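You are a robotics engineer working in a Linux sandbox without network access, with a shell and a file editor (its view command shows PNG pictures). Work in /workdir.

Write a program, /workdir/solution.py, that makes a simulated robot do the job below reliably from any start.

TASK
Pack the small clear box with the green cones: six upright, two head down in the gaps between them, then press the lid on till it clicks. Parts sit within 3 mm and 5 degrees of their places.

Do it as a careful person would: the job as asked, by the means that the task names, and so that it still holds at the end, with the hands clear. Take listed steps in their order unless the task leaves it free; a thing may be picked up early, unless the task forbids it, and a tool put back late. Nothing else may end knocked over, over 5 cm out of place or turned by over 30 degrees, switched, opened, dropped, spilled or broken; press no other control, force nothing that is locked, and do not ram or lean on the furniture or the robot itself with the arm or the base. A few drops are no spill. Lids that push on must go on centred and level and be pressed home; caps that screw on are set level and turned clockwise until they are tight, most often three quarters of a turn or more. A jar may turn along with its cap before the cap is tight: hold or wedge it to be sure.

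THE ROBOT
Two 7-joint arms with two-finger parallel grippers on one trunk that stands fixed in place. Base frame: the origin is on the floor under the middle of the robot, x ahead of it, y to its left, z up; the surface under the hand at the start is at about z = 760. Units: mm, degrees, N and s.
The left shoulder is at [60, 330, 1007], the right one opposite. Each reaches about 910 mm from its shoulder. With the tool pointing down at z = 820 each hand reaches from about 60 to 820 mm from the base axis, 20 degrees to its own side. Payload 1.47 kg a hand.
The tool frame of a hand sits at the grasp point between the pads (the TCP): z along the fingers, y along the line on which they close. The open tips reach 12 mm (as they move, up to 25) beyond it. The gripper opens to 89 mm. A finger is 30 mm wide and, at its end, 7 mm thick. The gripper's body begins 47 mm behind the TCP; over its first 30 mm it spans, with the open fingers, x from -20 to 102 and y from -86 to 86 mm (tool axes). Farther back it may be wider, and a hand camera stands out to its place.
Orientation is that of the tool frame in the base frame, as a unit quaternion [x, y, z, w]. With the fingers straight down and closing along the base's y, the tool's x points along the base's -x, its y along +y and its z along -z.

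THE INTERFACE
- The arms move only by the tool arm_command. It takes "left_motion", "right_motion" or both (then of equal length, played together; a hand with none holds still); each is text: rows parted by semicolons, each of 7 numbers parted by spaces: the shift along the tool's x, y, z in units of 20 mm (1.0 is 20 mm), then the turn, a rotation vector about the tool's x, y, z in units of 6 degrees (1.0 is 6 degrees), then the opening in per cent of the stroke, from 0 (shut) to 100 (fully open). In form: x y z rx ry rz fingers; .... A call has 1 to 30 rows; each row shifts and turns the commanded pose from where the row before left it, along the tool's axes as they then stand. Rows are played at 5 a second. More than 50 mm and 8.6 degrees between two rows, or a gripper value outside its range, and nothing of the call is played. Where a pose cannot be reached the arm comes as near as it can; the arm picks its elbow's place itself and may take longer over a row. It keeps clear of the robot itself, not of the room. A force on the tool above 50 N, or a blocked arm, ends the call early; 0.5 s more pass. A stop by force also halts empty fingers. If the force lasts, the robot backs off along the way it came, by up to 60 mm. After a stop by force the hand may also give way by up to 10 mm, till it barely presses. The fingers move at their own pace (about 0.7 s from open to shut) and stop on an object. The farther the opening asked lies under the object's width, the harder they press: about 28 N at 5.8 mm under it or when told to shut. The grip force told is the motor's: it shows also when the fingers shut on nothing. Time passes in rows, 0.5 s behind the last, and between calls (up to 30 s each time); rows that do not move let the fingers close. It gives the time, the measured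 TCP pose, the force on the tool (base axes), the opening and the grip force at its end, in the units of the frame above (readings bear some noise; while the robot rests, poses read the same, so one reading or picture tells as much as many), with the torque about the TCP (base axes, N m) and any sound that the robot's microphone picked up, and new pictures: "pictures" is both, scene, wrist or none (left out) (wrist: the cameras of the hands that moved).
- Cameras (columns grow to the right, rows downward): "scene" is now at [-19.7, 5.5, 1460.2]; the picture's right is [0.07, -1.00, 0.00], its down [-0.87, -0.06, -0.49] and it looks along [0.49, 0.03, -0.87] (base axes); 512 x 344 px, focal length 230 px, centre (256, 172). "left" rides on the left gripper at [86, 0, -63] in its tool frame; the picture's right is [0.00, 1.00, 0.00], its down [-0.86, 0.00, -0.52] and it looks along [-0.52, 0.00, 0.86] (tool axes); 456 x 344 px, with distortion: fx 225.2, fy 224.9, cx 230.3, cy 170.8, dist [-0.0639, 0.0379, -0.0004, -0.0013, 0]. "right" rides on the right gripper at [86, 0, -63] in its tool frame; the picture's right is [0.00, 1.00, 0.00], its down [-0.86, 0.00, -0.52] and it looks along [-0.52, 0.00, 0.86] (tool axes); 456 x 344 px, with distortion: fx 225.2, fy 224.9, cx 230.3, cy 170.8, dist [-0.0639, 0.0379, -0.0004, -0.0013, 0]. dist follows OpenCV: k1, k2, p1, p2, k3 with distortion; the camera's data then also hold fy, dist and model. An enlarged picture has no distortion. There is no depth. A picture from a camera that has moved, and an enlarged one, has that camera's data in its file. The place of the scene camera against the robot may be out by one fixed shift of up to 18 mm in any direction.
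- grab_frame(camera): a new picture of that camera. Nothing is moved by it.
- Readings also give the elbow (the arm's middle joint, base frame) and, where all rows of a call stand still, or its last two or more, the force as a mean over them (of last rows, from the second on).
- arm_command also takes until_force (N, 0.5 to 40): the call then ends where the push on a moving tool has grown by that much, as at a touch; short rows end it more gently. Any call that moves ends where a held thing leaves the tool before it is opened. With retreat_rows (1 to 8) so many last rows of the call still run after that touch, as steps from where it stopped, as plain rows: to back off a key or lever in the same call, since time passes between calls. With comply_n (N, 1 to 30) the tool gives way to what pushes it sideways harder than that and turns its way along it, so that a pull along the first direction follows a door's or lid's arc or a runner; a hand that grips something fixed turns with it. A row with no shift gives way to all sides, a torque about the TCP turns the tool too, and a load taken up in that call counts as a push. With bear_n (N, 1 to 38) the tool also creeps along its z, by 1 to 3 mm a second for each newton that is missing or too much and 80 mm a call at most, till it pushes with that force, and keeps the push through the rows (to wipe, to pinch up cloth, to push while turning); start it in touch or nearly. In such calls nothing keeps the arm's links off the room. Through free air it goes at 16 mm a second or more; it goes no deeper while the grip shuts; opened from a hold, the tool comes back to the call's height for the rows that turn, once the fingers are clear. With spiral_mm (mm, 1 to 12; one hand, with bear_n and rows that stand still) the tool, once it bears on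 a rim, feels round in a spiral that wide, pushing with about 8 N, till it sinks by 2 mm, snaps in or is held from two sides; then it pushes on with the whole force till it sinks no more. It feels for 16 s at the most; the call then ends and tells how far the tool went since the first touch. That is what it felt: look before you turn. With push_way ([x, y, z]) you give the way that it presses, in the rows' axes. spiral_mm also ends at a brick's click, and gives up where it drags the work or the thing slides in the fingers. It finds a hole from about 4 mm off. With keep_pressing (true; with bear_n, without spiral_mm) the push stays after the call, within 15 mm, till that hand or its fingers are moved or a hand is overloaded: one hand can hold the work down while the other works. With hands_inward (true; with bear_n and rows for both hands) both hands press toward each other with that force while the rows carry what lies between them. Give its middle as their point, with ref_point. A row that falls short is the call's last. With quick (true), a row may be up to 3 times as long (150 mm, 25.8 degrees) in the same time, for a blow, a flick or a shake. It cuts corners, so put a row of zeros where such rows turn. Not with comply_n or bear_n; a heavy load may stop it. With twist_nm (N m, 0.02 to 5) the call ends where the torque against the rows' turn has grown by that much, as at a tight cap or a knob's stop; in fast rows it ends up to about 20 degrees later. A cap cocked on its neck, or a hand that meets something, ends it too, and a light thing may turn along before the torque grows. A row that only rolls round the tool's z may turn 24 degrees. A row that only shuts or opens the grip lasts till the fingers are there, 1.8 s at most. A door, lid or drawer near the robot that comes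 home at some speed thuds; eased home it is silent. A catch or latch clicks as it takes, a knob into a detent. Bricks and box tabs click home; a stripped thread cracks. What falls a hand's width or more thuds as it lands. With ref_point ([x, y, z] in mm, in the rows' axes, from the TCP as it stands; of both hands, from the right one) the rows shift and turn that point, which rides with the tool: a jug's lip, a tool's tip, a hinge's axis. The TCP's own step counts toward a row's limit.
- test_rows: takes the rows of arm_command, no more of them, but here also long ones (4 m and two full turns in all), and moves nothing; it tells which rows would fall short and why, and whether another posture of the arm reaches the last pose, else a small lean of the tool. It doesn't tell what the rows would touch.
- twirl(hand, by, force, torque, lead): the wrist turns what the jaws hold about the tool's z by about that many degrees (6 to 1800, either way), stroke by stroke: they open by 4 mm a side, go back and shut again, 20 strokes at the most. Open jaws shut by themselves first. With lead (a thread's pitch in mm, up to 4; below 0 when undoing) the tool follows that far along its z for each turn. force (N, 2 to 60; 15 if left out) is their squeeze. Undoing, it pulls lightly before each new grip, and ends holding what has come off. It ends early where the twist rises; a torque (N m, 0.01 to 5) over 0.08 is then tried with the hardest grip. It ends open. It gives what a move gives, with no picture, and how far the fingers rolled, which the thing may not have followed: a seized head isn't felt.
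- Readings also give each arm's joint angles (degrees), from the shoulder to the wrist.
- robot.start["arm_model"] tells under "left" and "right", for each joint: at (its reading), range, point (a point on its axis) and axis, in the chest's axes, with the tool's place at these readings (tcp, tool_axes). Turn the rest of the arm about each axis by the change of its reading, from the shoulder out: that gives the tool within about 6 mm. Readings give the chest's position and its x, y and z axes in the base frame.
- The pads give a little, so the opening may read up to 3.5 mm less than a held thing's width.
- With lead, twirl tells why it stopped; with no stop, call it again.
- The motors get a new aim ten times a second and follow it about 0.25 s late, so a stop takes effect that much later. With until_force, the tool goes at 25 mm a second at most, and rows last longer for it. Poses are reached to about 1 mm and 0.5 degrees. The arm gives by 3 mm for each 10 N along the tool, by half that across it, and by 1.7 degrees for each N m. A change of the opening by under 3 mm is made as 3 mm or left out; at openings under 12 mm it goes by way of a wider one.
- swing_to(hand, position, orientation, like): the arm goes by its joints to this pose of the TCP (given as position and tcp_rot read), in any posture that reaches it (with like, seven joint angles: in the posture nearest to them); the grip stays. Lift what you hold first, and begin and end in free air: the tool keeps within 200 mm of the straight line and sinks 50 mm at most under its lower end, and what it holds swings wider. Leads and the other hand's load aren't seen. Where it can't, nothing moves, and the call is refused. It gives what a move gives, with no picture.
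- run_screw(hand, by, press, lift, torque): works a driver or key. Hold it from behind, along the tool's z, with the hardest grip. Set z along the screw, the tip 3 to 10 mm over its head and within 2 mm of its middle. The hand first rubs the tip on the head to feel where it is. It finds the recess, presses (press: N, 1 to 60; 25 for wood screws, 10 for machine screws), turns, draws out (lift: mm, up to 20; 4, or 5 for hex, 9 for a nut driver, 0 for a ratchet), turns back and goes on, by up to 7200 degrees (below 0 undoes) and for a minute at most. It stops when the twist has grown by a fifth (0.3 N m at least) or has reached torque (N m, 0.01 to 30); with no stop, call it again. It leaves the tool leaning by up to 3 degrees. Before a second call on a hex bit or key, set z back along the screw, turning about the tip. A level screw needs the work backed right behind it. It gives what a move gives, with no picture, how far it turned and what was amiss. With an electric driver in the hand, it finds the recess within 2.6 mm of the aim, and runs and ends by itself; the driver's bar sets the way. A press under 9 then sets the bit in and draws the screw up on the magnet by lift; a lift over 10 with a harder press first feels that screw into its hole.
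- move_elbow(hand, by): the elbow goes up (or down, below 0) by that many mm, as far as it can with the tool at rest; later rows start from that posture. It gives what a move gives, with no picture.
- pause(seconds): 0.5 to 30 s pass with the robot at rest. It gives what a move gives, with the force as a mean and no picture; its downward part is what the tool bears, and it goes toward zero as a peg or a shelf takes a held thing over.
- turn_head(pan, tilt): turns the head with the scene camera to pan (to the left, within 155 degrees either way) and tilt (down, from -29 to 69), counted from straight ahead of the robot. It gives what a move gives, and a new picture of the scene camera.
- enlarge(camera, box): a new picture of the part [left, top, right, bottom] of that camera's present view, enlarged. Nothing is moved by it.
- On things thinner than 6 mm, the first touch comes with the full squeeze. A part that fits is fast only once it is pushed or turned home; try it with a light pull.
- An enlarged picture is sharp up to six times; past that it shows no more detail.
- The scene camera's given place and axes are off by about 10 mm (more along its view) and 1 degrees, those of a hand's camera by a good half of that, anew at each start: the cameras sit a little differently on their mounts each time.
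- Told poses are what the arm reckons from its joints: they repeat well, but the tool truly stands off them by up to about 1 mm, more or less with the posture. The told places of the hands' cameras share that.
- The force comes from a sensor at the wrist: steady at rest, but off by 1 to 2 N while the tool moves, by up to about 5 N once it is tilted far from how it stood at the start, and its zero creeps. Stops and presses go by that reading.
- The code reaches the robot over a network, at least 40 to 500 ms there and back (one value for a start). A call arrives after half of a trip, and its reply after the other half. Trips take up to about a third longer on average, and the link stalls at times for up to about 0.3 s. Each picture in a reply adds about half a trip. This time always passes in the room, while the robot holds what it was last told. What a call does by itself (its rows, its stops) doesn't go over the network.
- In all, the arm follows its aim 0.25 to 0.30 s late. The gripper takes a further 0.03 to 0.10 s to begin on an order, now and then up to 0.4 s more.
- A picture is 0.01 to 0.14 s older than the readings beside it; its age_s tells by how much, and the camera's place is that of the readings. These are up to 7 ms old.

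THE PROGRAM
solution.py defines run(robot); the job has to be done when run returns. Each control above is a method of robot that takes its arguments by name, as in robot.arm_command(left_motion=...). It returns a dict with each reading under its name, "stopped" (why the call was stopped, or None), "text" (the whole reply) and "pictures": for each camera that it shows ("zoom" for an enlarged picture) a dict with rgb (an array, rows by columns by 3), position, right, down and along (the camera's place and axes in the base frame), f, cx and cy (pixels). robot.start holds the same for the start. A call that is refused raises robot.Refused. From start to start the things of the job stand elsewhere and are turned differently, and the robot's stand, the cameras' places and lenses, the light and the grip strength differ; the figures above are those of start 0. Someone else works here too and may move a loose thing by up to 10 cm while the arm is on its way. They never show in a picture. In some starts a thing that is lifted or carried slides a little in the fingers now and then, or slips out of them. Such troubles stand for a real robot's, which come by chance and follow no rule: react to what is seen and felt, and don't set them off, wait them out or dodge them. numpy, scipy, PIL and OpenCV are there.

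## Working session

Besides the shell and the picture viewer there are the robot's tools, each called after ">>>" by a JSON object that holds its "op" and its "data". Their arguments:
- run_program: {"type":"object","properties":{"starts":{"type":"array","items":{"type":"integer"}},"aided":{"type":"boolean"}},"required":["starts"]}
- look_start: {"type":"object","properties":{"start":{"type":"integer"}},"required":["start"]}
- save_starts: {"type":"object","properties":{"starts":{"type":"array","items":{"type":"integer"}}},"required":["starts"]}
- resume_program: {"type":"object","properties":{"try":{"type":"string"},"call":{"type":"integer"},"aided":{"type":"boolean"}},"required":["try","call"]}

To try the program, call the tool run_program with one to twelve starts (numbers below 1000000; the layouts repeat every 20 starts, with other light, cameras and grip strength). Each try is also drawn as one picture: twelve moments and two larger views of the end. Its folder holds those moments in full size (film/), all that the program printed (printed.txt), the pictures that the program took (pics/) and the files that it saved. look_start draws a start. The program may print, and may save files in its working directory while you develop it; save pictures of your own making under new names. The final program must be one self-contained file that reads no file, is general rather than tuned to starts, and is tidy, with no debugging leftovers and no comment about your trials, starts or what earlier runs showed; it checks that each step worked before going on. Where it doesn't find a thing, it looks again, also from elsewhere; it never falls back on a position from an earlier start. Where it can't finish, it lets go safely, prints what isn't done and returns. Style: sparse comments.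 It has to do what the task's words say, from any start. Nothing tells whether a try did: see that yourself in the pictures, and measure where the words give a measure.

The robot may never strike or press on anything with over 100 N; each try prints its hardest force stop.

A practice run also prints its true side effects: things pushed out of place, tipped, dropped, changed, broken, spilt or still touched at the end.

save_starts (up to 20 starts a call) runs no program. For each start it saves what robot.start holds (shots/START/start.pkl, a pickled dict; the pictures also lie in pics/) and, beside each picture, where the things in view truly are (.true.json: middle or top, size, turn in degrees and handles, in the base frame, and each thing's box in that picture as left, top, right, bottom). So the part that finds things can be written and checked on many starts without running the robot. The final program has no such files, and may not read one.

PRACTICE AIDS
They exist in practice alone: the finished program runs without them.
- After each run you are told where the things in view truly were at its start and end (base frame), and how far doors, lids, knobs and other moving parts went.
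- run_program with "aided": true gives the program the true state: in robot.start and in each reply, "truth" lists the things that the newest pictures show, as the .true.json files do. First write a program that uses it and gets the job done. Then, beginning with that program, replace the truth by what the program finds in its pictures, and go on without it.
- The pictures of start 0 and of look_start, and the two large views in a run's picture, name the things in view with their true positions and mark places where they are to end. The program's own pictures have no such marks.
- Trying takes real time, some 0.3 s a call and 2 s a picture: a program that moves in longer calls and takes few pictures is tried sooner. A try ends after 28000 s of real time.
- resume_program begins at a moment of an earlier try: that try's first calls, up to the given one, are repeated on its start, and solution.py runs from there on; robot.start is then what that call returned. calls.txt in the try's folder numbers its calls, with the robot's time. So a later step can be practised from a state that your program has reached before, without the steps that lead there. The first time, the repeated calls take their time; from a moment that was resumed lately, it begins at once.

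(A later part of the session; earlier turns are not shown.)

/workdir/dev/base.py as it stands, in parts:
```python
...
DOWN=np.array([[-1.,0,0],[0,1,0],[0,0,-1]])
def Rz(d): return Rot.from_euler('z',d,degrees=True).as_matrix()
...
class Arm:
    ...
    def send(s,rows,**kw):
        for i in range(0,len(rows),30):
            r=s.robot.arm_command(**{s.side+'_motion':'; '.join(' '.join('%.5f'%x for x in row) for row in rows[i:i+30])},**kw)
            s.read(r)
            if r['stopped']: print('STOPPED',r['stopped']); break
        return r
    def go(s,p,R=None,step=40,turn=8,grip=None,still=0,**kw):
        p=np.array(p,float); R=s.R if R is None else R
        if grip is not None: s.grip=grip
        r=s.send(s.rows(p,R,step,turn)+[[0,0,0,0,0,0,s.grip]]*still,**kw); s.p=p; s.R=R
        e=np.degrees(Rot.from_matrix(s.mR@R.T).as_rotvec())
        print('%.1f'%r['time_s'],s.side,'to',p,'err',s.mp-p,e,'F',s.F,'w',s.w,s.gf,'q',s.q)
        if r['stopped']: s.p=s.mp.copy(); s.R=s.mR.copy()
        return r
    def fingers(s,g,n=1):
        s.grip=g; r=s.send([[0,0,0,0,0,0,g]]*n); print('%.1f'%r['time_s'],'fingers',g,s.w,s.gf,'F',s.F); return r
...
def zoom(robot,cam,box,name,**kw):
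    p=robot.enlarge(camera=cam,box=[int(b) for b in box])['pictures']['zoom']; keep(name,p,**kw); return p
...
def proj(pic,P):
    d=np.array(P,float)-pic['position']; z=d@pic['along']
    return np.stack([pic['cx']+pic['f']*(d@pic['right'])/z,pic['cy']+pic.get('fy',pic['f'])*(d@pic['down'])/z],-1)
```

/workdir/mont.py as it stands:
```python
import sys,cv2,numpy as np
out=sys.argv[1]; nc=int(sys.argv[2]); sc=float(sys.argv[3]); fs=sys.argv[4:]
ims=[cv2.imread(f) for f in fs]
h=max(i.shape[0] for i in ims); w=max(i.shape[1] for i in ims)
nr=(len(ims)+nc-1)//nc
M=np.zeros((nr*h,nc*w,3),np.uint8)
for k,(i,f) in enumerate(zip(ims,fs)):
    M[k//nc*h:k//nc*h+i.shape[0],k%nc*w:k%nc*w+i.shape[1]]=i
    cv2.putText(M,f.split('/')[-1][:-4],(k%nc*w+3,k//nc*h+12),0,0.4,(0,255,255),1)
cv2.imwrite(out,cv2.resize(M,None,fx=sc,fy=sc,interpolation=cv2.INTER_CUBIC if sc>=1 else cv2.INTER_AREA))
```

View /workdir/pics/m.png

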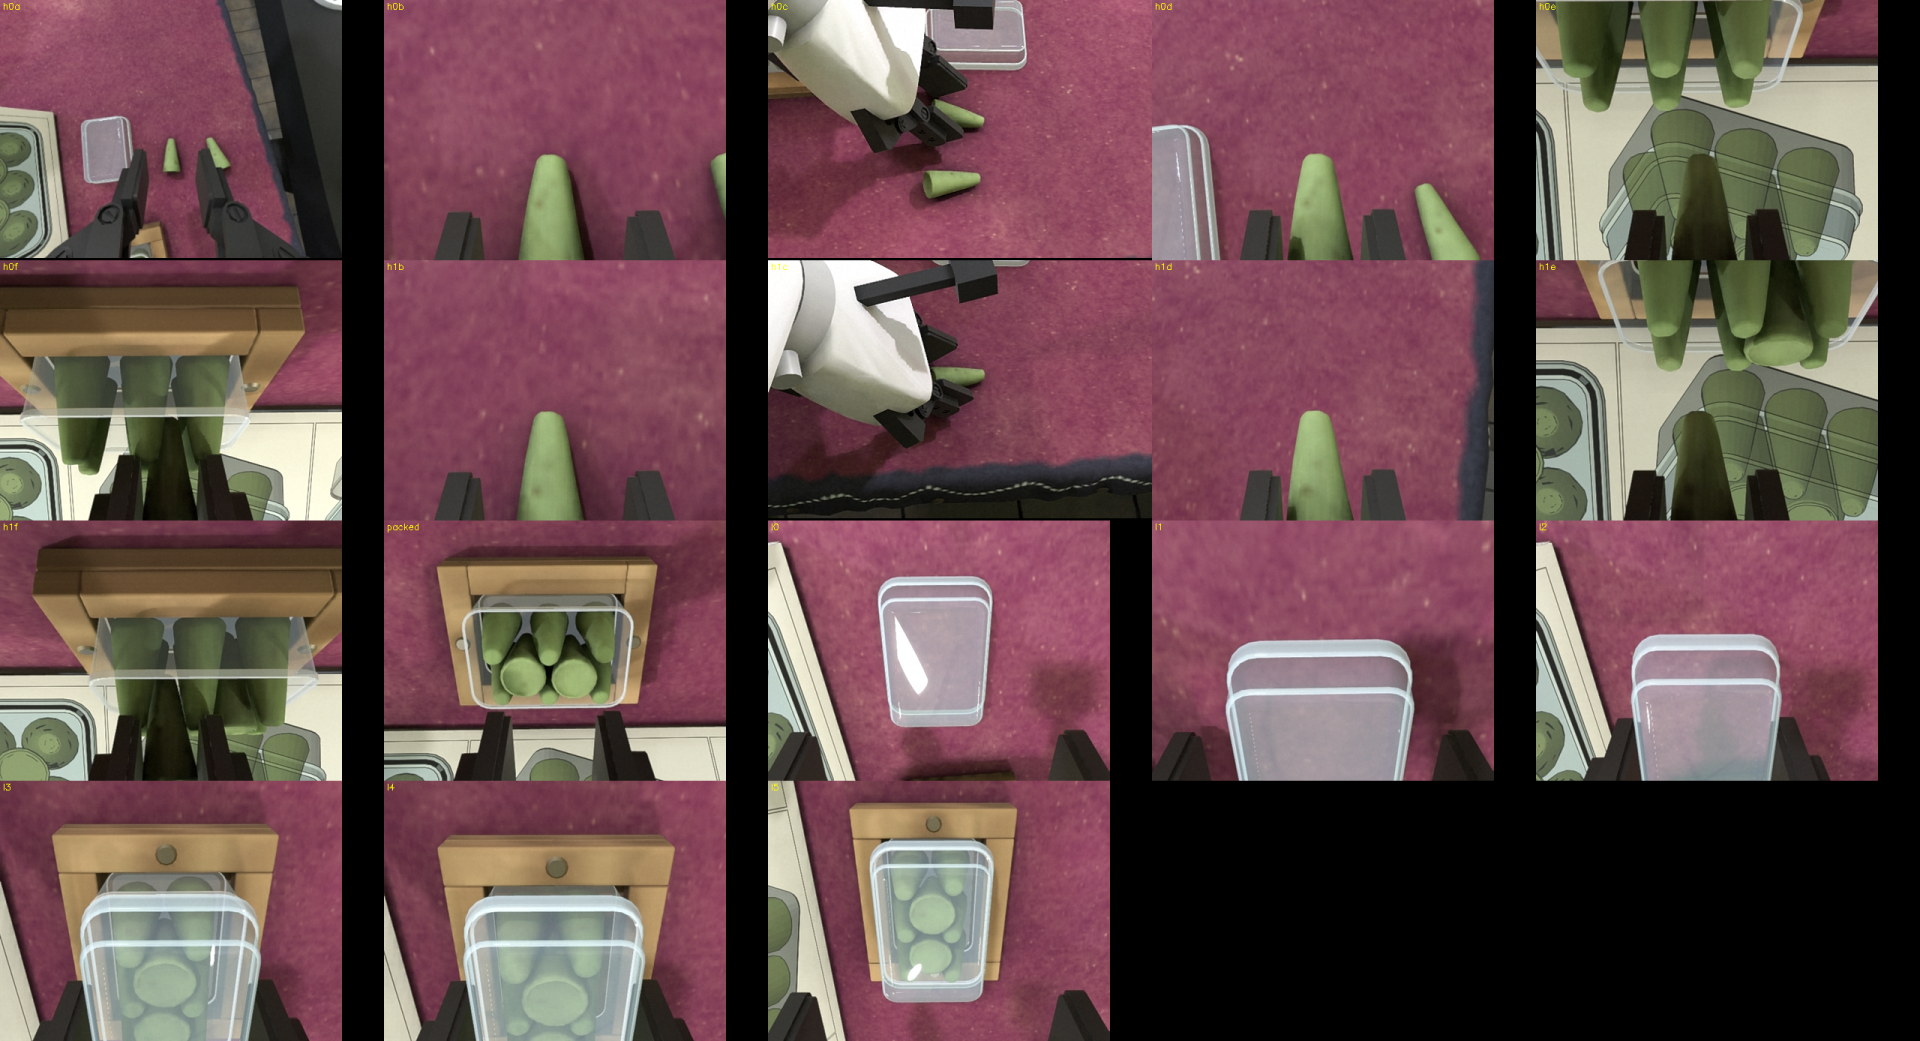

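```bash
cd /workdir; cat runs/006_start0/calls.txt | sed -n '145,185p' | cut -c1-200 | tr '\n' ';'; grep -i -c "click\|sound" runs/006_start0/printed.txt
```

```text
145 179.1 s enlarge;146 179.4 s grab_frame;147 182.3 s arm_command;148 182.4 s enlarge;149 183.9 s arm_command;150 185.4 s arm_command;151 185.6 s grab_frame;152 187.7 s arm_command;153 187.9 s enlarge;154 190.9 s arm_command;155 191.1 s enlarge;156 194.8 s arm_command;157 195.1 s enlarge;158 197.3 s arm_command;159 198.9 s arm_command;160 199.1 s enlarge;161 200.7 s arm_command;162 200.9 s grab_frame;163 203.0 s arm_command;164 203.2 s enlarge;165 204.6 s arm_command;166 205.9 s arm_command;167 207.3 s arm_command;168 208.6 s arm_command;169 210.0 s arm_command;170 211.3 s arm_command;171 212.7 s arm_command;172 214.0 s arm_command;173 215.4 s arm_command;174 216.7 s arm_command;175 218.1 s arm_command;176 219.4 s arm_command;177 219.6 s enlarge;178 219.9 s grab_frame;179 222.2 s arm_command;180 224.4 s arm_command;181 224.6 s enlarge;182 224.9 s grab_frame;0
```

```bash
cd /workdir; cat > dev/e4.py <<'E'
def frame(z,xhint):
    z=np.array(z,float); z/=np.linalg.norm(z); x=xhint-z*(z@xhint); x/=np.linalg.norm(x); return np.array([x,np.cross(z,x),z]).T
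def hd(a): return np.array([np.cos(np.radians(a)),np.sin(np.radians(a)),0])
Z=np.array([0,0,1.])
def tr(r): print([(t['name'][-4:],t['centre'],t['tilt'],t['yaw'],t['foot_top_z']) for t in r['truth'] if 'clear' in t['name']])
def extra(r):
    l=r['text'].split('\n'); print('   >>',[x for x in l if not x.startswith(('left_','right_','chest','head','time','left joints'))],[k for k in r if k not in K])
def run(robot):
    global K
    robot.start.update(robot.pause(seconds=0.5)); K=set(robot.start)
    L=Arm(robot,'left'); R=Arm(robot,'right'); L.grip=85
    sc=robot.grab_frame(camera='scene')['pictures']['scene']
    def zs(P,n):
        c=proj(sc,P); zoom(robot,'scene',[c[0]-42,c[1]-28,c[0]+42,c[1]+28],n)
    Rl=Rz(2+90)@DOWN
    L.go([443,-81,760+22+8],Rl,step=10,until_force=3)
    for g in [64,60,56,52]:
        L.fingers(g,2)
    zoom(robot,'left',[120,100,340,270],'l1'); zs([443,-81,790],'l1s')
    L.go([443,-81,860],step=20)
    zoom(robot,'left',[120,100,340,270],'l2')
    L.go([419,66,860],Rz(97)@DOWN); tr(robot.grab_frame(camera='left'))
    L.go([419,66,838],step=5,until_force=3)
    r=L.go([419,66,820],step=2,until_force=4); extra(r)
    zoom(robot,'left',[120,70,340,240],'l3'); tr(robot.grab_frame(camera='left'))
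    L.fingers(75,2)
    L.go([419,66,860],step=10)
    zoom(robot,'left',[120,70,340,240],'l4'); tr(robot.grab_frame(camera='left'))
    L.fingers(30,2)
    r=L.go([419,66,835],step=2,until_force=3); extra(r)
    for i in range(14):
        r=L.go(L.p-[0,0,1.2],still=2); extra(r)
        if L.F[2]>40: break
    zoom(robot,'left',[120,70,340,240],'l5'); tr(robot.grab_frame(camera='left'))
    r=L.go([419,66,880],step=10); extra(r)
    zoom(robot,'left',[120,70,340,240],'l6'); tr(robot.grab_frame(camera='left'))
E
cat dev/base.py dev/e4.py > solution.py
```

```text
(no output)
```

>>> {"op": "resume_program", "data": {"try": "006_start0", "call": 154, "aided": true}}

```text
start 0: the program ran to its end; ended at 241 s after 42 calls; force stops 0; side effects: none; picture: runs/007_start0/film.png
truly, at the start (base frame, mm): green incense cone middle [338.0, 59.0, 780.0], turned 80.0 degrees; green incense cone middle [283.0, 211.0, 780.0], turned 132.0 degrees; green incense cone middle [353.0, 136.0, 780.0], turned -178.0 degrees; green incense cone middle [279.0, 84.0, 780.0], turned 171.0 degrees; green incense cone middle [310.0, 148.0, 780.0], turned -135.0 degrees; green incense cone middle [358.0, 200.0, 780.0], turned -91.0 degrees; green incense cone middle [312.0, -63.0, 767.0], turned 105.0 degrees; green incense cone middle [366.0, -66.0, 767.0], turned 85.0 degrees; raised clear lid middle [443.0, -81.0, 770.0], turned -88.0 degrees; packing leaflet middle [582.0, 86.0, 893.0], turned -83.0 degrees; small clear box middle [419.0, 66.0, 783.0], turned -83.0 degrees
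truly, at the end (base frame, mm): green incense cone middle [428.0, 91.0, 790.0], turned 77.0 degrees; green incense cone middle [412.0, 41.0, 790.0], turned 145.0 degrees; green incense cone middle [431.0, 68.0, 790.0], turned -176.0 degrees; green incense cone middle [410.0, 65.0, 790.0], turned 169.0 degrees; green incense cone middle [433.0, 46.0, 790.0], turned -138.0 degrees; green incense cone middle [406.0, 88.0, 790.0], turned -92.0 degrees; green incense cone middle [422.0, 56.0, 790.0], turned 6.0 degrees; green incense cone middle [420.0, 78.0, 790.0], turned 11.0 degrees; raised clear lid middle [419.0, 66.0, 803.0], turned -83.0 degrees; small clear box middle [419.0, 66.0, 783.0], turned -83.0 degrees; packing leaflet middle [582.0, 86.0, 893.0], turned -83.0 degrees
.7, -33.0, 132.1, 6.5, 41.3, -51.4]
   >> [] []
225.2 left to [419.   65.7 835.3] err [ 0.6 -0.3  4.6] [-0.15 -0.17  0.  ] F [-0.4  0.3  8. ] w 26.4 0.0 q [69.1, 7.7, -33.0, 132.2, 6.5, 41.2, -51.3]
   >> [] []
226.5 left to [419.   65.7 834.1] err [ 0.7 -0.5  5.7] [-0.15 -0.17  0.  ] F [-1.   0.8 10.2] w 26.8 0.6 q [69.1, 7.8, -32.9, 132.1, 6.6, 41.2, -51.4]
   >> [] []
227.9 left to [419.   65.7 832.9] err [ 1.2 -1.   6.5] [-0.24 -0.1  -0.  ] F [-2.2  1.7 13.9] w 27.2 0.8 q [69.0, 7.9, -32.8, 132.0, 6.8, 41.2, -51.5]
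   >> [] []
229.2 left to [419.   65.7 831.7] err [ 1.3 -1.1  7.6] [-0.32 -0.02 -0.  ] F [-2.9  1.4 15.9] w 27.2 1.9 q [68.9, 8.0, -32.8, 132.0, 6.9, 41.2, -51.6]
   >> [] []
230.6 left to [419.   65.7 830.5] err [ 1.4 -1.1  8.6] [-0.32 -0.02 -0.  ] F [-3.8  2.1 18. ] w 27.6 2.6 q [68.9, 8.0, -32.8, 131.9, 7.0, 41.2, -51.7]
   >> [] []
231.9 left to [419.   65.7 829.3] err [ 1.5 -1.1  9.7] [-0.32 -0.02 -0.  ] F [-4.7  2.7 20.2] w 27.6 3.5 q [68.8, 8.1, -32.7, 131.8, 7.1, 41.3, -51.7]
   >> [] []
233.2 left to [419.   65.7 828.1] err [ 1.8 -1.1 10.8] [-0.32 -0.02 -0.  ] F [-5.6  3.4 22.3] w 28.0 4.0 q [68.8, 8.2, -32.7, 131.8, 7.2, 41.3, -51.8]
   >> [] []
234.6 left to [419.   65.7 826.9] err [ 1.6 -1.1 11.1] [-0.17  0.15 -0.  ] F [-5.4  4.7 23.3] w 28.0 3.9 q [68.7, 8.4, -32.7, 131.8, 7.2, 41.3, -51.9]
   >> ['heard: snap'] ['heard']
235.9 left to [419.   65.7 825.7] err [ 1.7 -1.1 12.3] [-0.17  0.15 -0.  ] F [-6.1  4.  25. ] w 28.4 4.9 q [68.6, 8.4, -32.6, 131.8, 7.4, 41.3, -52.0]
   >> [] []
237.3 left to [419.   65.7 824.5] err [ 1.8 -1.3 13.3] [ 0.06  0.41 -0.  ] F [-7.7  5.9 28.2] w 27.6 6.2 q [68.6, 8.7, -32.6, 131.4, 7.3, 41.8, -51.9]
   >> [] []
238.6 left to [419.   65.7 823.3] err [ 1.9 -1.3 14.5] [-0.11  0.4  -0.  ] F [-8.1  5.3 29.8] w 28.0 6.2 q [68.6, 8.6, -32.6, 131.4, 7.4, 41.7, -52.0]
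   >> [] []
[(' lid', [421.0, 65.0, 803.0], 0, -83.0, [792.0, 813.0]), (' box', [421.0, 65.0, 782.0], 0, -83.0, [767.0, 797.0])]
STOPPED stopped in row 4 (left hand): the held thing left the tool; the commanded pose is now the measured one
240.7 left to [419.  66. 880.] err [  0.6  -0.1 -20.8] [0.31 0.18 0.  ] F [-0.2 -0.1  0. ] w 25.2 0.0 q [68.8, 5.2, -32.7, 130.9, 3.9, 45.0, -49.4]
   >> ['stopped in row 4 (left hand): the held thing left the tool; the commanded pose is now the measured one'] ['stopped in row 4 (left hand)']
[(' lid', [419.0, 66.0, 803.0], 0, -83.0, [793.0, 814.0]), (' box', [419.0, 66.0, 783.0], 0, -83.0, [768.0, 798.0])]
```

```bash
cd /workdir; R=$(ls -d runs/* | tail -1); echo $R; cut -c1-260 $R/printed.txt | sed 's/ q \[.*//' | grep -v ">> \[\] \[\]"; python3 mont.py pics/m.png 4 0.9 $R/l*.png
```

```text
runs/007_start0
195.9 left to [443. -81. 790.] err [ 1.   0.3 -0.3] [ 0.16  0.16 -0.06] F [0.2 0.  0.2] w 75.2 0.1
197.5 fingers 64 57.2 0.0 F [0.1 0.  0.1]
198.6 fingers 60 53.2 0.0 F [0.1 0.  0.1]
199.8 fingers 56 49.6 2.0 F [0.  0.  0.6]
201.7 fingers 52 47.6 7.6 F [-0.3  0.5  0.9]
203.9 left to [443. -81. 860.] err [ 1.1 -0.4 -0.4] [0.16 0.   0.11] F [-0.3  0.1 -0.1] w 47.6 5.2
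205.8 left to [419.  66. 860.] err [ 0.2 -0.3  0. ] [-0.24 -0.1   0.22] F [-0.2  0.1 -0.2] w 47.6 5.5
[(' lid', [419.0, 66.0, 841.0], 0, -83.0, [830.0, 852.0]), (' box', [419.0, 66.0, 783.0], 0, -83.0, [768.0, 798.0])]
208.4 left to [419.  66. 838.] err [ 0.4 -0.6  0.1] [-0.24 -0.1   0.22] F [0.1 0.1 0.3] w 52.4 23.1
STOPPED stopped in row 9 (left hand): the force on the tool changed by as much as was asked; the commanded pose now lies on the row's line, as far along as the tool got
211.0 left to [419.  66. 820.] err [0.5 0.1 3.5] [-0.24 -0.1   0.22] F [-0.1  0.3  1.2] w 52.4 22.9
   >> ["stopped in row 9 (left hand): the force on the tool changed by as much as was asked; the commanded pose now lies on the row's line, as far along as the tool got"] ['stopped in row 9 (left hand)']
[(' lid', [420.0, 66.0, 805.0], 0, -83.0, [794.0, 815.0]), (' box', [420.0, 66.0, 783.0], 0, -83.0, [768.0, 798.0])]
213.0 fingers 75 66.4 0.0 F [-0.2  0.3  0.2]
214.5 left to [419.  66. 860.] err [ 0.   0.3 -0.1] [ 0.09 -0.08  0.  ] F [-0.3  0.2 -0.2] w 66.4 0.1
[(' lid', [420.0, 66.0, 805.0], 0, -83.0, [794.0, 815.0]), (' box', [420.0, 66.0, 783.0], 0, -83.0, [768.0, 798.0])]
216.6 fingers 30 26.4 0.0 F [-0.1  0.2 -0.1]
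STOPPED stopped in row 12 (left hand): the force on the tool changed by as much as was asked; the commanded pose now lies on the row's line, as far along as the tool got
219.8 left to [419.  66. 835.] err [ 0.  -0.3  5.1] [0.16 0.01 0.  ] F [-0.2  0.1  0.9] w 26.4 0.2
   >> ["stopped in row 12 (left hand): the force on the tool changed by as much as was asked; the commanded pose now lies on the row's line, as far along as the tool got"] ['stopped in row 12 (left hand)']
221.2 left to [419.   65.7 838.9] err [0.1 0.  1. ] [0. 0. 0.] F [-0.4  0.2  2.5] w 26.4 0.0
222.5 left to [419.   65.7 837.7] err [ 0.4 -0.3  2.1] [-0.08 -0.09  0.  ] F [-0.3  0.3  4.4] w 26.4 0.0
223.8 left to [419.   65.7 836.5] err [ 0.6 -0.2  3.5] [-0.24 -0.1  -0.  ] F [-0.8  0.   6.1] w 26.4 0.1
225.2 left to [419.   65.7 835.3] err [ 0.6 -0.3  4.6] [-0.15 -0.17  0.  ] F [-0.4  0.3  8. ] w 26.4 0.0
226.5 left to [419.   65.7 834.1] err [ 0.7 -0.5  5.7] [-0.15 -0.17  0.  ] F [-1.   0.8 10.2] w 26.8 0.6
227.9 left to [419.   65.7 832.9] err [ 1.2 -1.   6.5] [-0.24 -0.1  -0.  ] F [-2.2  1.7 13.9] w 27.2 0.8
229.2 left to [419.   65.7 831.7] err [ 1.3 -1.1  7.6] [-0.32 -0.02 -0.  ] F [-2.9  1.4 15.9] w 27.2 1.9
230.6 left to [419.   65.7 830.5] err [ 1.4 -1.1  8.6] [-0.32 -0.02 -0.  ] F [-3.8  2.1 18. ] w 27.6 2.6
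231.9 left to [419.   65.7 829.3] err [ 1.5 -1.1  9.7] [-0.32 -0.02 -0.  ] F [-4.7  2.7 20.2] w 27.6 3.5
233.2 left to [419.   65.7 828.1] err [ 1.8 -1.1 10.8] [-0.32 -0.02 -0.  ] F [-5.6  3.4 22.3] w 28.0 4.0
234.6 left to [419.   65.7 826.9] err [ 1.6 -1.1 11.1] [-0.17  0.15 -0.  ] F [-5.4  4.7 23.3] w 28.0 3.9
   >> ['heard: snap'] ['heard']
235.9 left to [419.   65.7 825.7] err [ 1.7 -1.1 12.3] [-0.17  0.15 -0.  ] F [-6.1  4.  25. ] w 28.4 4.9
237.3 left to [419.   65.7 824.5] err [ 1.8 -1.3 13.3] [ 0.06  0.41 -0.  ] F [-7.7  5.9 28.2] w 27.6 6.2
238.6 left to [419.   65.7 823.3] err [ 1.9 -1.3 14.5] [-0.11  0.4  -0.  ] F [-8.1  5.3 29.8] w 28.0 6.2
[(' lid', [421.0, 65.0, 803.0], 0, -83.0, [792.0, 813.0]), (' box', [421.0, 65.0, 782.0], 0, -83.0, [767.0, 797.0])]
STOPPED stopped in row 4 (left hand): the held thing left the tool; the commanded pose is now the measured one
240.7 left to [419.  66. 880.] err [  0.6  -0.1 -20.8] [0.31 0.18 0.  ] F [-0.2 -0.1  0. ] w 25.2 0.0
   >> ['stopped in row 4 (left hand): the held thing left the tool; the commanded pose is now the measured one'] ['stopped in row 4 (left hand)']
[(' lid', [419.0, 66.0, 803.0], 0, -83.0, [793.0, 814.0]), (' box', [419.0, 66.0, 783.0], 0, -83.0, [768.0, 798.0])]
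```

View /workdir/pics/m.png

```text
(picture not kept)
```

```bash
cd /workdir; python3 - <<'E'
import pickle,numpy as np,cv2
from scipy.spatial.transform import Rotation as Rot
np.set_printoptions(precision=2,suppress=True,linewidth=200)
for s in range(8):
    d=pickle.load(open(f'shots/{s}/start.pkl','rb'))
    for h in ['left','right']:
        p=d['pictures'][h]; R=Rot.from_quat(d[h+'_tcp_rot']).as_matrix()
        print(s,h,R.T@(p['position']-d[h+'_position']),np.round(R.T@p['along'],4)*100,end=' | ')
    print()
L=pickle.load(open('runs/004_start0/log.pkl','rb'))
p=[l for l in L if l['name']=='leaf4'][0]['pic']
# rectify the leaflet plane
u=np.array([np.cos(np.radians(-83)),np.sin(np.radians(-83)),0]); v=np.array([-u[1],u[0],0]); up=v*np.sin(np.radians(36))+np.array([0,0,np.cos(np.radians(36))])
c=np.array([582,86,893.])
a,b=np.meshgrid(np.arange(40,240,.2),np.arange(0,-180,-.2))
P=c+a[...,None]*u+b[...,None]*up-p['position']; z=P@p['along']
im=cv2.remap(p['rgb'],(p['cx']+p['f']*(P@p['right'])/z).astype('f'),(p['cy']+p['f']*(P@p['down'])/z).astype('f'),cv2.INTER_CUBIC)
cv2.imwrite('pics/m.png',np.clip(im[:,:,::-1]*1.5,0,255))
E
cat > dev/e5.py <<'E'
def run(robot):
    L=Arm(robot,'left'); R=Arm(robot,'right')
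    def t(rows):
        r=robot.test_rows(left_motion='; '.join(' '.join('%.4f'%x for x in row) for row in rows)); print({k:v for k,v in r.items() if k not in('pictures',)}); print()
    t([[0,0,1,0,0,0,100]])
    t([[-10,0,0,0,0,0,100],[-20,0,0,0,0,0,100],[20,0,0,0,0,0,100]])
    t([[0,0,0,0,0,20,100],[0,0,0,0,0,-20,100]])
    t([[0,0,0,0,0,-25,100],[0,0,0,0,0,-25,100]])
    t([[0,-20,0,0,0,0,100]])
    t([[15,-10,5,0,0,0,100]])
    R.go([300,-380,1050])
    L.go([419,66,900])
    for tgt in ([419,66,900],[425,70,870],[425,70,840],[400,100,850]):
        for i in range(4):
            L.p=L.mp.copy(); L.R=L.mR.copy(); L.go(tgt,DOWN)
            p=robot.enlarge(camera='left',box=[0,0,456,344])['pictures']['zoom']; print('    cam',L.mR.T@(p['position']-L.mp),p['f'],p['cx'],p['cy'],p['rgb'].shape) if i in(0,3) else None
    r=L.go([900,66,900]); print(r['text']); r=L.send([[2,0,0,0,0,0,100]]); print(L.mp, r['text'][-300:])
E
cat dev/base.py dev/e5.py | sed 's/r=L.go(\[900,66,900\])/L.go([300,400,1100]); r=L.go([900,400,1100])/' > solution.py
```

```text
0 left [ 86.   -0.9 -63.9] [-51.8    0.01  85.53] | 0 right [ 86.1  -0.4 -63. ] [-51.79  -0.01  85.55] | 
1 left [ 86.17  -0.97 -63.67] [-51.81  -0.13  85.53] | 1 right [ 86.2   -0.52 -62.8 ] [-51.84   0.05  85.52] | 
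2 left [ 86.1   -0.85 -63.5 ] [-51.75  -0.05  85.56] | 2 right [ 86.2  -0.3 -63.1] [-51.67  -0.09  85.61] | 
3 left [ 86.1   -0.87 -63.4 ] [-51.62   0.04  85.64] | 3 right [ 86.6  -0.5 -62.8] [-51.67   0.1   85.62] | 
4 left [ 86.1  -1.  -63.5] [-51.6    0.17  85.66] | 4 right [ 86.4   -0.57 -62.9 ] [-51.62   0.15  85.65] | 
5 left [ 86.2  -0.6 -63.7] [-51.79   0.16  85.54] | 5 right [ 86.5   -0.45 -63.2 ] [-51.83   0.06  85.52] | 
6 left [ 86.23  -0.54 -63.73] [-51.79  -0.19  85.55] | 6 right [ 86.5  -0.7 -63. ] [-51.78  -0.16  85.55] | 
7 left [ 86.   -1.  -63.9] [-51.7   -0.03  85.6 ] | 7 right [ 86.3  -0.5 -63.1] [-51.78  -0.01  85.55] | [ WARN:0@0.473] global loadsave.cpp:1063 imwrite_ Unsupported depth image for selected encoder is fallbacked to CV_8U.
```

>>> {"op": "run_program", "data": {"starts": [0]}}

```text
start 0: the program ran to its end; ended at 33 s after 43 calls; force stops 0; side effects: none; picture: runs/008_start0/film.png
truly, at the start (base frame, mm): green incense cone middle [338.0, 59.0, 780.0], turned 80.0 degrees; green incense cone middle [283.0, 211.0, 780.0], turned 132.0 degrees; green incense cone middle [353.0, 136.0, 780.0], turned -178.0 degrees; green incense cone middle [279.0, 84.0, 780.0], turned 171.0 degrees; green incense cone middle [310.0, 148.0, 780.0], turned -135.0 degrees; green incense cone middle [358.0, 200.0, 780.0], turned -91.0 degrees; green incense cone middle [312.0, -63.0, 767.0], turned 105.0 degrees; green incense cone middle [366.0, -66.0, 767.0], turned 85.0 degrees; raised clear lid middle [443.0, -81.0, 770.0], turned -88.0 degrees; packing leaflet middle [582.0, 86.0, 893.0], turned -83.0 degrees; small clear box middle [419.0, 66.0, 783.0], turned -83.0 degrees
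truly, at the end (base frame, mm): green incense cone middle [338.0, 59.0, 780.0], turned 80.0 degrees; green incense cone middle [283.0, 211.0, 780.0], turned 132.0 degrees; green incense cone middle [353.0, 136.0, 780.0], turned -178.0 degrees; green incense cone middle [279.0, 84.0, 780.0], turned 171.0 degrees; green incense cone middle [310.0, 148.0, 780.0], turned -135.0 degrees; green incense cone middle [358.0, 200.0, 780.0], turned -91.0 degrees; green incense cone middle [312.0, -63.0, 767.0], turned 105.0 degrees; green incense cone middle [366.0, -66.0, 767.0], turned 85.0 degrees; raised clear lid middle [443.0, -81.0, 770.0], turned -88.0 degrees; packing leaflet middle [582.0, 86.0, 893.0], turned -83.0 degrees
err [ 0.1 -0.5  0. ] [0. 0. 0.] F [ 0.1  0.2 -0.1] w 88.8 0.2 q [82.4, 10.1, -47.3, 131.4, 11.1, 42.2, -152.7]
    cam [ 86.3  -1.  -63.8] 219.6 229.2 171.9 (347, 456, 3)
21.7 left to [400. 100. 850.] err [-0.4 -0.4 -0.6] [-0.23 -0.23  0.  ] F [ 0.1 -0.2  0.3] w 88.8 0.2 q [83.8, -1.4, -49.7, 139.3, -1.6, 41.3, -144.7]
    cam [ 86.04  -0.26 -63.94] 219.6 229.2 171.9 (347, 456, 3)
23.0 left to [400. 100. 850.] err [0.  0.  0.8] [-0.23 -0.23  0.11] F [ 0.2  0.  -0.3] w 88.8 0.1 q [83.7, -1.6, -49.7, 139.3, -1.7, 41.5, -144.5]
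24.2 left to [400. 100. 850.] err [ 0.8  0.2 -0.3] [0.23 0.46 0.11] F [ 0.1 -0.1 -0.1] w 88.8 0.1 q [83.7, -0.6, -49.7, 138.6, -0.7, 42.3, -145.4]
25.4 left to [400. 100. 850.] err [-0.3  0.4  0.8] [ 0.34 -0.23 -0.46] F [ 0.   0.1 -0.3] w 88.8 0.0 q [83.8, -1.4, -49.6, 139.1, -2.1, 41.9, -144.6]
    cam [ 86.24  -1.01 -63.65] 219.6 229.2 171.9 (347, 456, 3)
28.7 left to [ 300.  400. 1100.] err [ 0.2  0.9 -0.4] [-0.23 -0.34 -0.34] F [ 0.3 -0.1 -0.1] w 88.8 0.0 q [51.1, -61.6, -32.5, 128.8, -29.4, 105.8, -155.1]
31.6 left to [ 900.  400. 1100.] err [-214.4   -1.4   -0.3] [ 0.   -0.34 -0.34] F [ 0.5 -0.6 -0.5] w 88.8 0.1 q [161.2, -53.4, -116.2, 23.5, -52.0, 113.6, -176.0]
time_s: 31.6
left_position: [685.6, 398.6, 1099.7]
left_tcp_rot: [0.003, 1.0, 0.0, 0.003]
left_contact_force: [0.5, -0.6, -0.5]
left_ft_torque: [0.06, 0.08, -0.01]
left_gripper_width: 88.8
left_grip_force: 0.1
left_joint angles: [161.2, -53.4, -116.2, 23.5, -52.0, 113.6, -176.0]
left_elbow: [311.0, 364.9, 1162.9]
left hand out of reach, approached as far as the arm can: row 10 (row 10: joint 7 at its end (1 is at the shoulder); short by 15.0 mm and 0.0 degrees)
right_position: [300.1, -380.4, 1049.7]
right_tcp_rot: [0.0, 1.0, 0.0, 0.0]
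right_contact_force: [0.1, 0.2, 0.2]
right_ft_torque: [-0.04, 0.01, 0.0]
right_gripper_width: 88.8
right_grip_force: 0.0
right_joint angles: [41.4, -59.2, -30.8, 139.4, -26.1, 95.2, -158.1]
right_elbow: [-94.0, -500.9, 1195.9]
left joints allow a turn about the tool's z of: [0.0, -350.0]
chest position: [0.2, -0.0, 1006.7]
chest axes: [[1.0, -0.0002, 0.0], [0.0002, 1.0, 0.0], [0.0, 0.0, 1.0]]
head pan, tilt: [3.8, 60.5]
[ 645.1  399.  1099.6] ght_joint angles: [41.4, -59.1, -30.8, 139.3, -26.1, 95.2, -158.1]
right_elbow: [-92.9, -501.0, 1196.1]
left joints allow a turn about the tool's z of: [10.0, -350.0]
chest position: [0.0, 0.1, 1006.7]
chest axes: [[1.0, 0.0001, 0.0], [-0.0001, 1.0, 0.0], [0.0, 0.0, 1.0]]
head pan, tilt: [3.8, 60.5]
```

```bash
cd /workdir; R=$(ls -d runs/* | tail -1); echo $R; cut -c1-900 $R/printed.txt | sed 's/ F \[.*//'
```

```text
runs/008_start0
{'stopped': None, 'text': 'every row is in reach', 'every row is in reach': ''}

{'stopped': None, 'text': 'left hand would fall short: row 2, 3 (row 2: the arm is stretched; short by 287.0 mm and 0.0 degrees; another posture of the arm reaches the last pose)', 'left hand would fall short': 'row 2, 3 (row 2: the arm is stretched; short by 287.0 mm and 0.0 degrees; another posture of the arm reaches the last pose)'}

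{'stopped': None, 'text': "left hand would fall short: row 1, 2 (row 1: the arm would meet the robot's body; short by 0.0 mm and 32.0 degrees; another posture of the arm reaches the last pose)", 'left hand would fall short': "row 1, 2 (row 1: the arm would meet the robot's body; short by 0.0 mm and 32.0 degrees; another posture of the arm reaches the last pose)"}

{'stopped': None, 'text': 'every row is in reach', 'every row is in reach': ''}

{'stopped': None, 'text': 'left hand would fall short: row 1 (row 1: the arm would meet the other arm; short by 120.0 mm and 0.0 degrees; no clear posture reaches the last pose from here; it does with the tool turned by [-21.0, 21.0, 0.0] degrees about the base axes)', 'left hand would fall short': 'row 1 (row 1: the arm would meet the other arm; short by 120.0 mm and 0.0 degrees; no clear posture reaches the last pose from here; it does with the tool turned by [-21.0, 21.0, 0.0] degrees about the base axes)'}

{'stopped': None, 'text': 'every row is in reach', 'every row is in reach': ''}

3.4 right to [ 300. -380. 1050.] err [ 0.2 -0.2 -0.3] [0.11 0.   0.  ]
5.3 left to [419.  66. 900.] err [ 0.8  0.1 -0.1] [0.23 0.11 0.  ]
6.2 left to [419.  66. 900.] err [-0.8  0.  -0.7] [0. 0. 0.]
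    cam [ 86.   -0.9 -63.8] 219.6 229.2 171.9 (347, 456, 3)
7.5 left to [419.  66. 900.] err [0.6 0.  0.7] [0. 0. 0.]
8.7 left to [419.  66. 900.] err [ 0.2 -0.1 -0.4] [0. 0. 0.]
10.0 left to [419.  66. 900.] err [-0.7  0.   0.4] [0. 0. 0.]
    cam [ 86.2  -0.9 -63.8] 219.6 229.2 171.9 (347, 456, 3)
11.3 left to [425.  70. 870.] err [ 1.2  0.5 -0.3] [0. 0. 0.]
    cam [ 86.5  -0.8 -63.6] 219.6 229.2 171.9 (347, 456, 3)
12.6 left to [425.  70. 870.] err [-1.1 -0.7 -0.2] [0. 0. 0.]
13.9 left to [425.  70. 870.] err [ 0.  -0.4 -0.3] [0. 0. 0.]
15.1 left to [425.  70. 870.] err [-0.1  0.4  0.8] [0. 0. 0.]
    cam [ 86.1  -0.8 -63.7] 219.6 229.2 171.9 (347, 456, 3)
16.5 left to [425.  70. 840.] err [ 0.8  0.3 -0.3] [0. 0. 0.]
    cam [ 86.1  -1.  -63.9] 219.6 229.2 171.9 (347, 456, 3)
17.7 left to [425.  70. 840.] err [-0.3  0.  -0.1] [0. 0. 0.]
19.1 left to [425.  70. 840.] err [-0.2  0.1 -0.1] [0. 0. 0.]
20.3 left to [425.  70. 840.] err [ 0.1 -0.5  0. ] [0. 0. 0.]
    cam [ 86.3  -1.  -63.8] 219.6 229.2 171.9 (347, 456, 3)
21.7 left to [400. 100. 850.] err [-0.4 -0.4 -0.6] [-0.23 -0.23  0.  ]
    cam [ 86.04  -0.26 -63.94] 219.6 229.2 171.9 (347, 456, 3)
23.0 left to [400. 100. 850.] err [0.  0.  0.8] [-0.23 -0.23  0.11]
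24.2 left to [400. 100. 850.] err [ 0.8  0.2 -0.3] [0.23 0.46 0.11]
25.4 left to [400. 100. 850.] err [-0.3  0.4  0.8] [ 0.34 -0.23 -0.46]
    cam [ 86.24  -1.01 -63.65] 219.6 229.2 171.9 (347, 456, 3)
28.7 left to [ 300.  400. 1100.] err [ 0.2  0.9 -0.4] [-0.23 -0.34 -0.34]
31.6 left to [ 900.  400. 1100.] err [-214.4   -1.4   -0.3] [ 0.   -0.34 -0.34]
time_s: 31.6
left_position: [685.6, 398.6, 1099.7]
left_tcp_rot: [0.003, 1.0, 0.0, 0.003]
left_contact_force: [0.5, -0.6, -0.5]
left_ft_torque: [0.06, 0.08, -0.01]
left_gripper_width: 88.8
left_grip_force: 0.1
left_joint angles: [161.2, -53.4, -116.2, 23.5, -52.0, 113.6, -176.0]
left_elbow: [311.0, 364.9, 1162.9]
left hand out of reach, approached as far as the arm can: row 10 (row 10: joint 7 at its end (1 is at the shoulder); short by 15.0 mm and 0.0 degrees)
right_position: [300.1, -380.4, 1049.7]
right_tcp_rot: [0.0, 1.0, 0.0, 0.0]
right_contact_force: [0.1, 0.2, 0.2]
right_ft_torque: [-0.04, 0.01, 0.0]
right_gripper_width: 88.8
right_grip_force: 0.0
right_joint angles: [41.4, -59.2, -30.8, 139.4, -26.1, 95.2, -158.1]
right_elbow: [-94.0, -500.9, 1195.9]
left joints allow a turn about the tool's z of: [0.0, -350.0]
chest position: [0.2, -0.0, 1006.7]
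chest axes: [[1.0, -0.0002, 0.0], [0.0002, 1.0, 0.0], [0.0, 0.0, 1.0]]
head pan, tilt: [3.8, 60.5]
[ 645.1  399.  1099.6] ght_joint angles: [41.4, -59.1, -30.8, 139.3, -26.1, 95.2, -158.1]
right_elbow: [-92.9, -501.0, 1196.1]
left joints allow a turn about the tool's z of: [10.0, -350.0]
chest position: [0.0, 0.1, 1006.7]
chest axes: [[1.0, 0.0001, 0.0], [-0.0001, 1.0, 0.0], [0.0, 0.0, 1.0]]
head pan, tilt: [3.8, 60.5]
```

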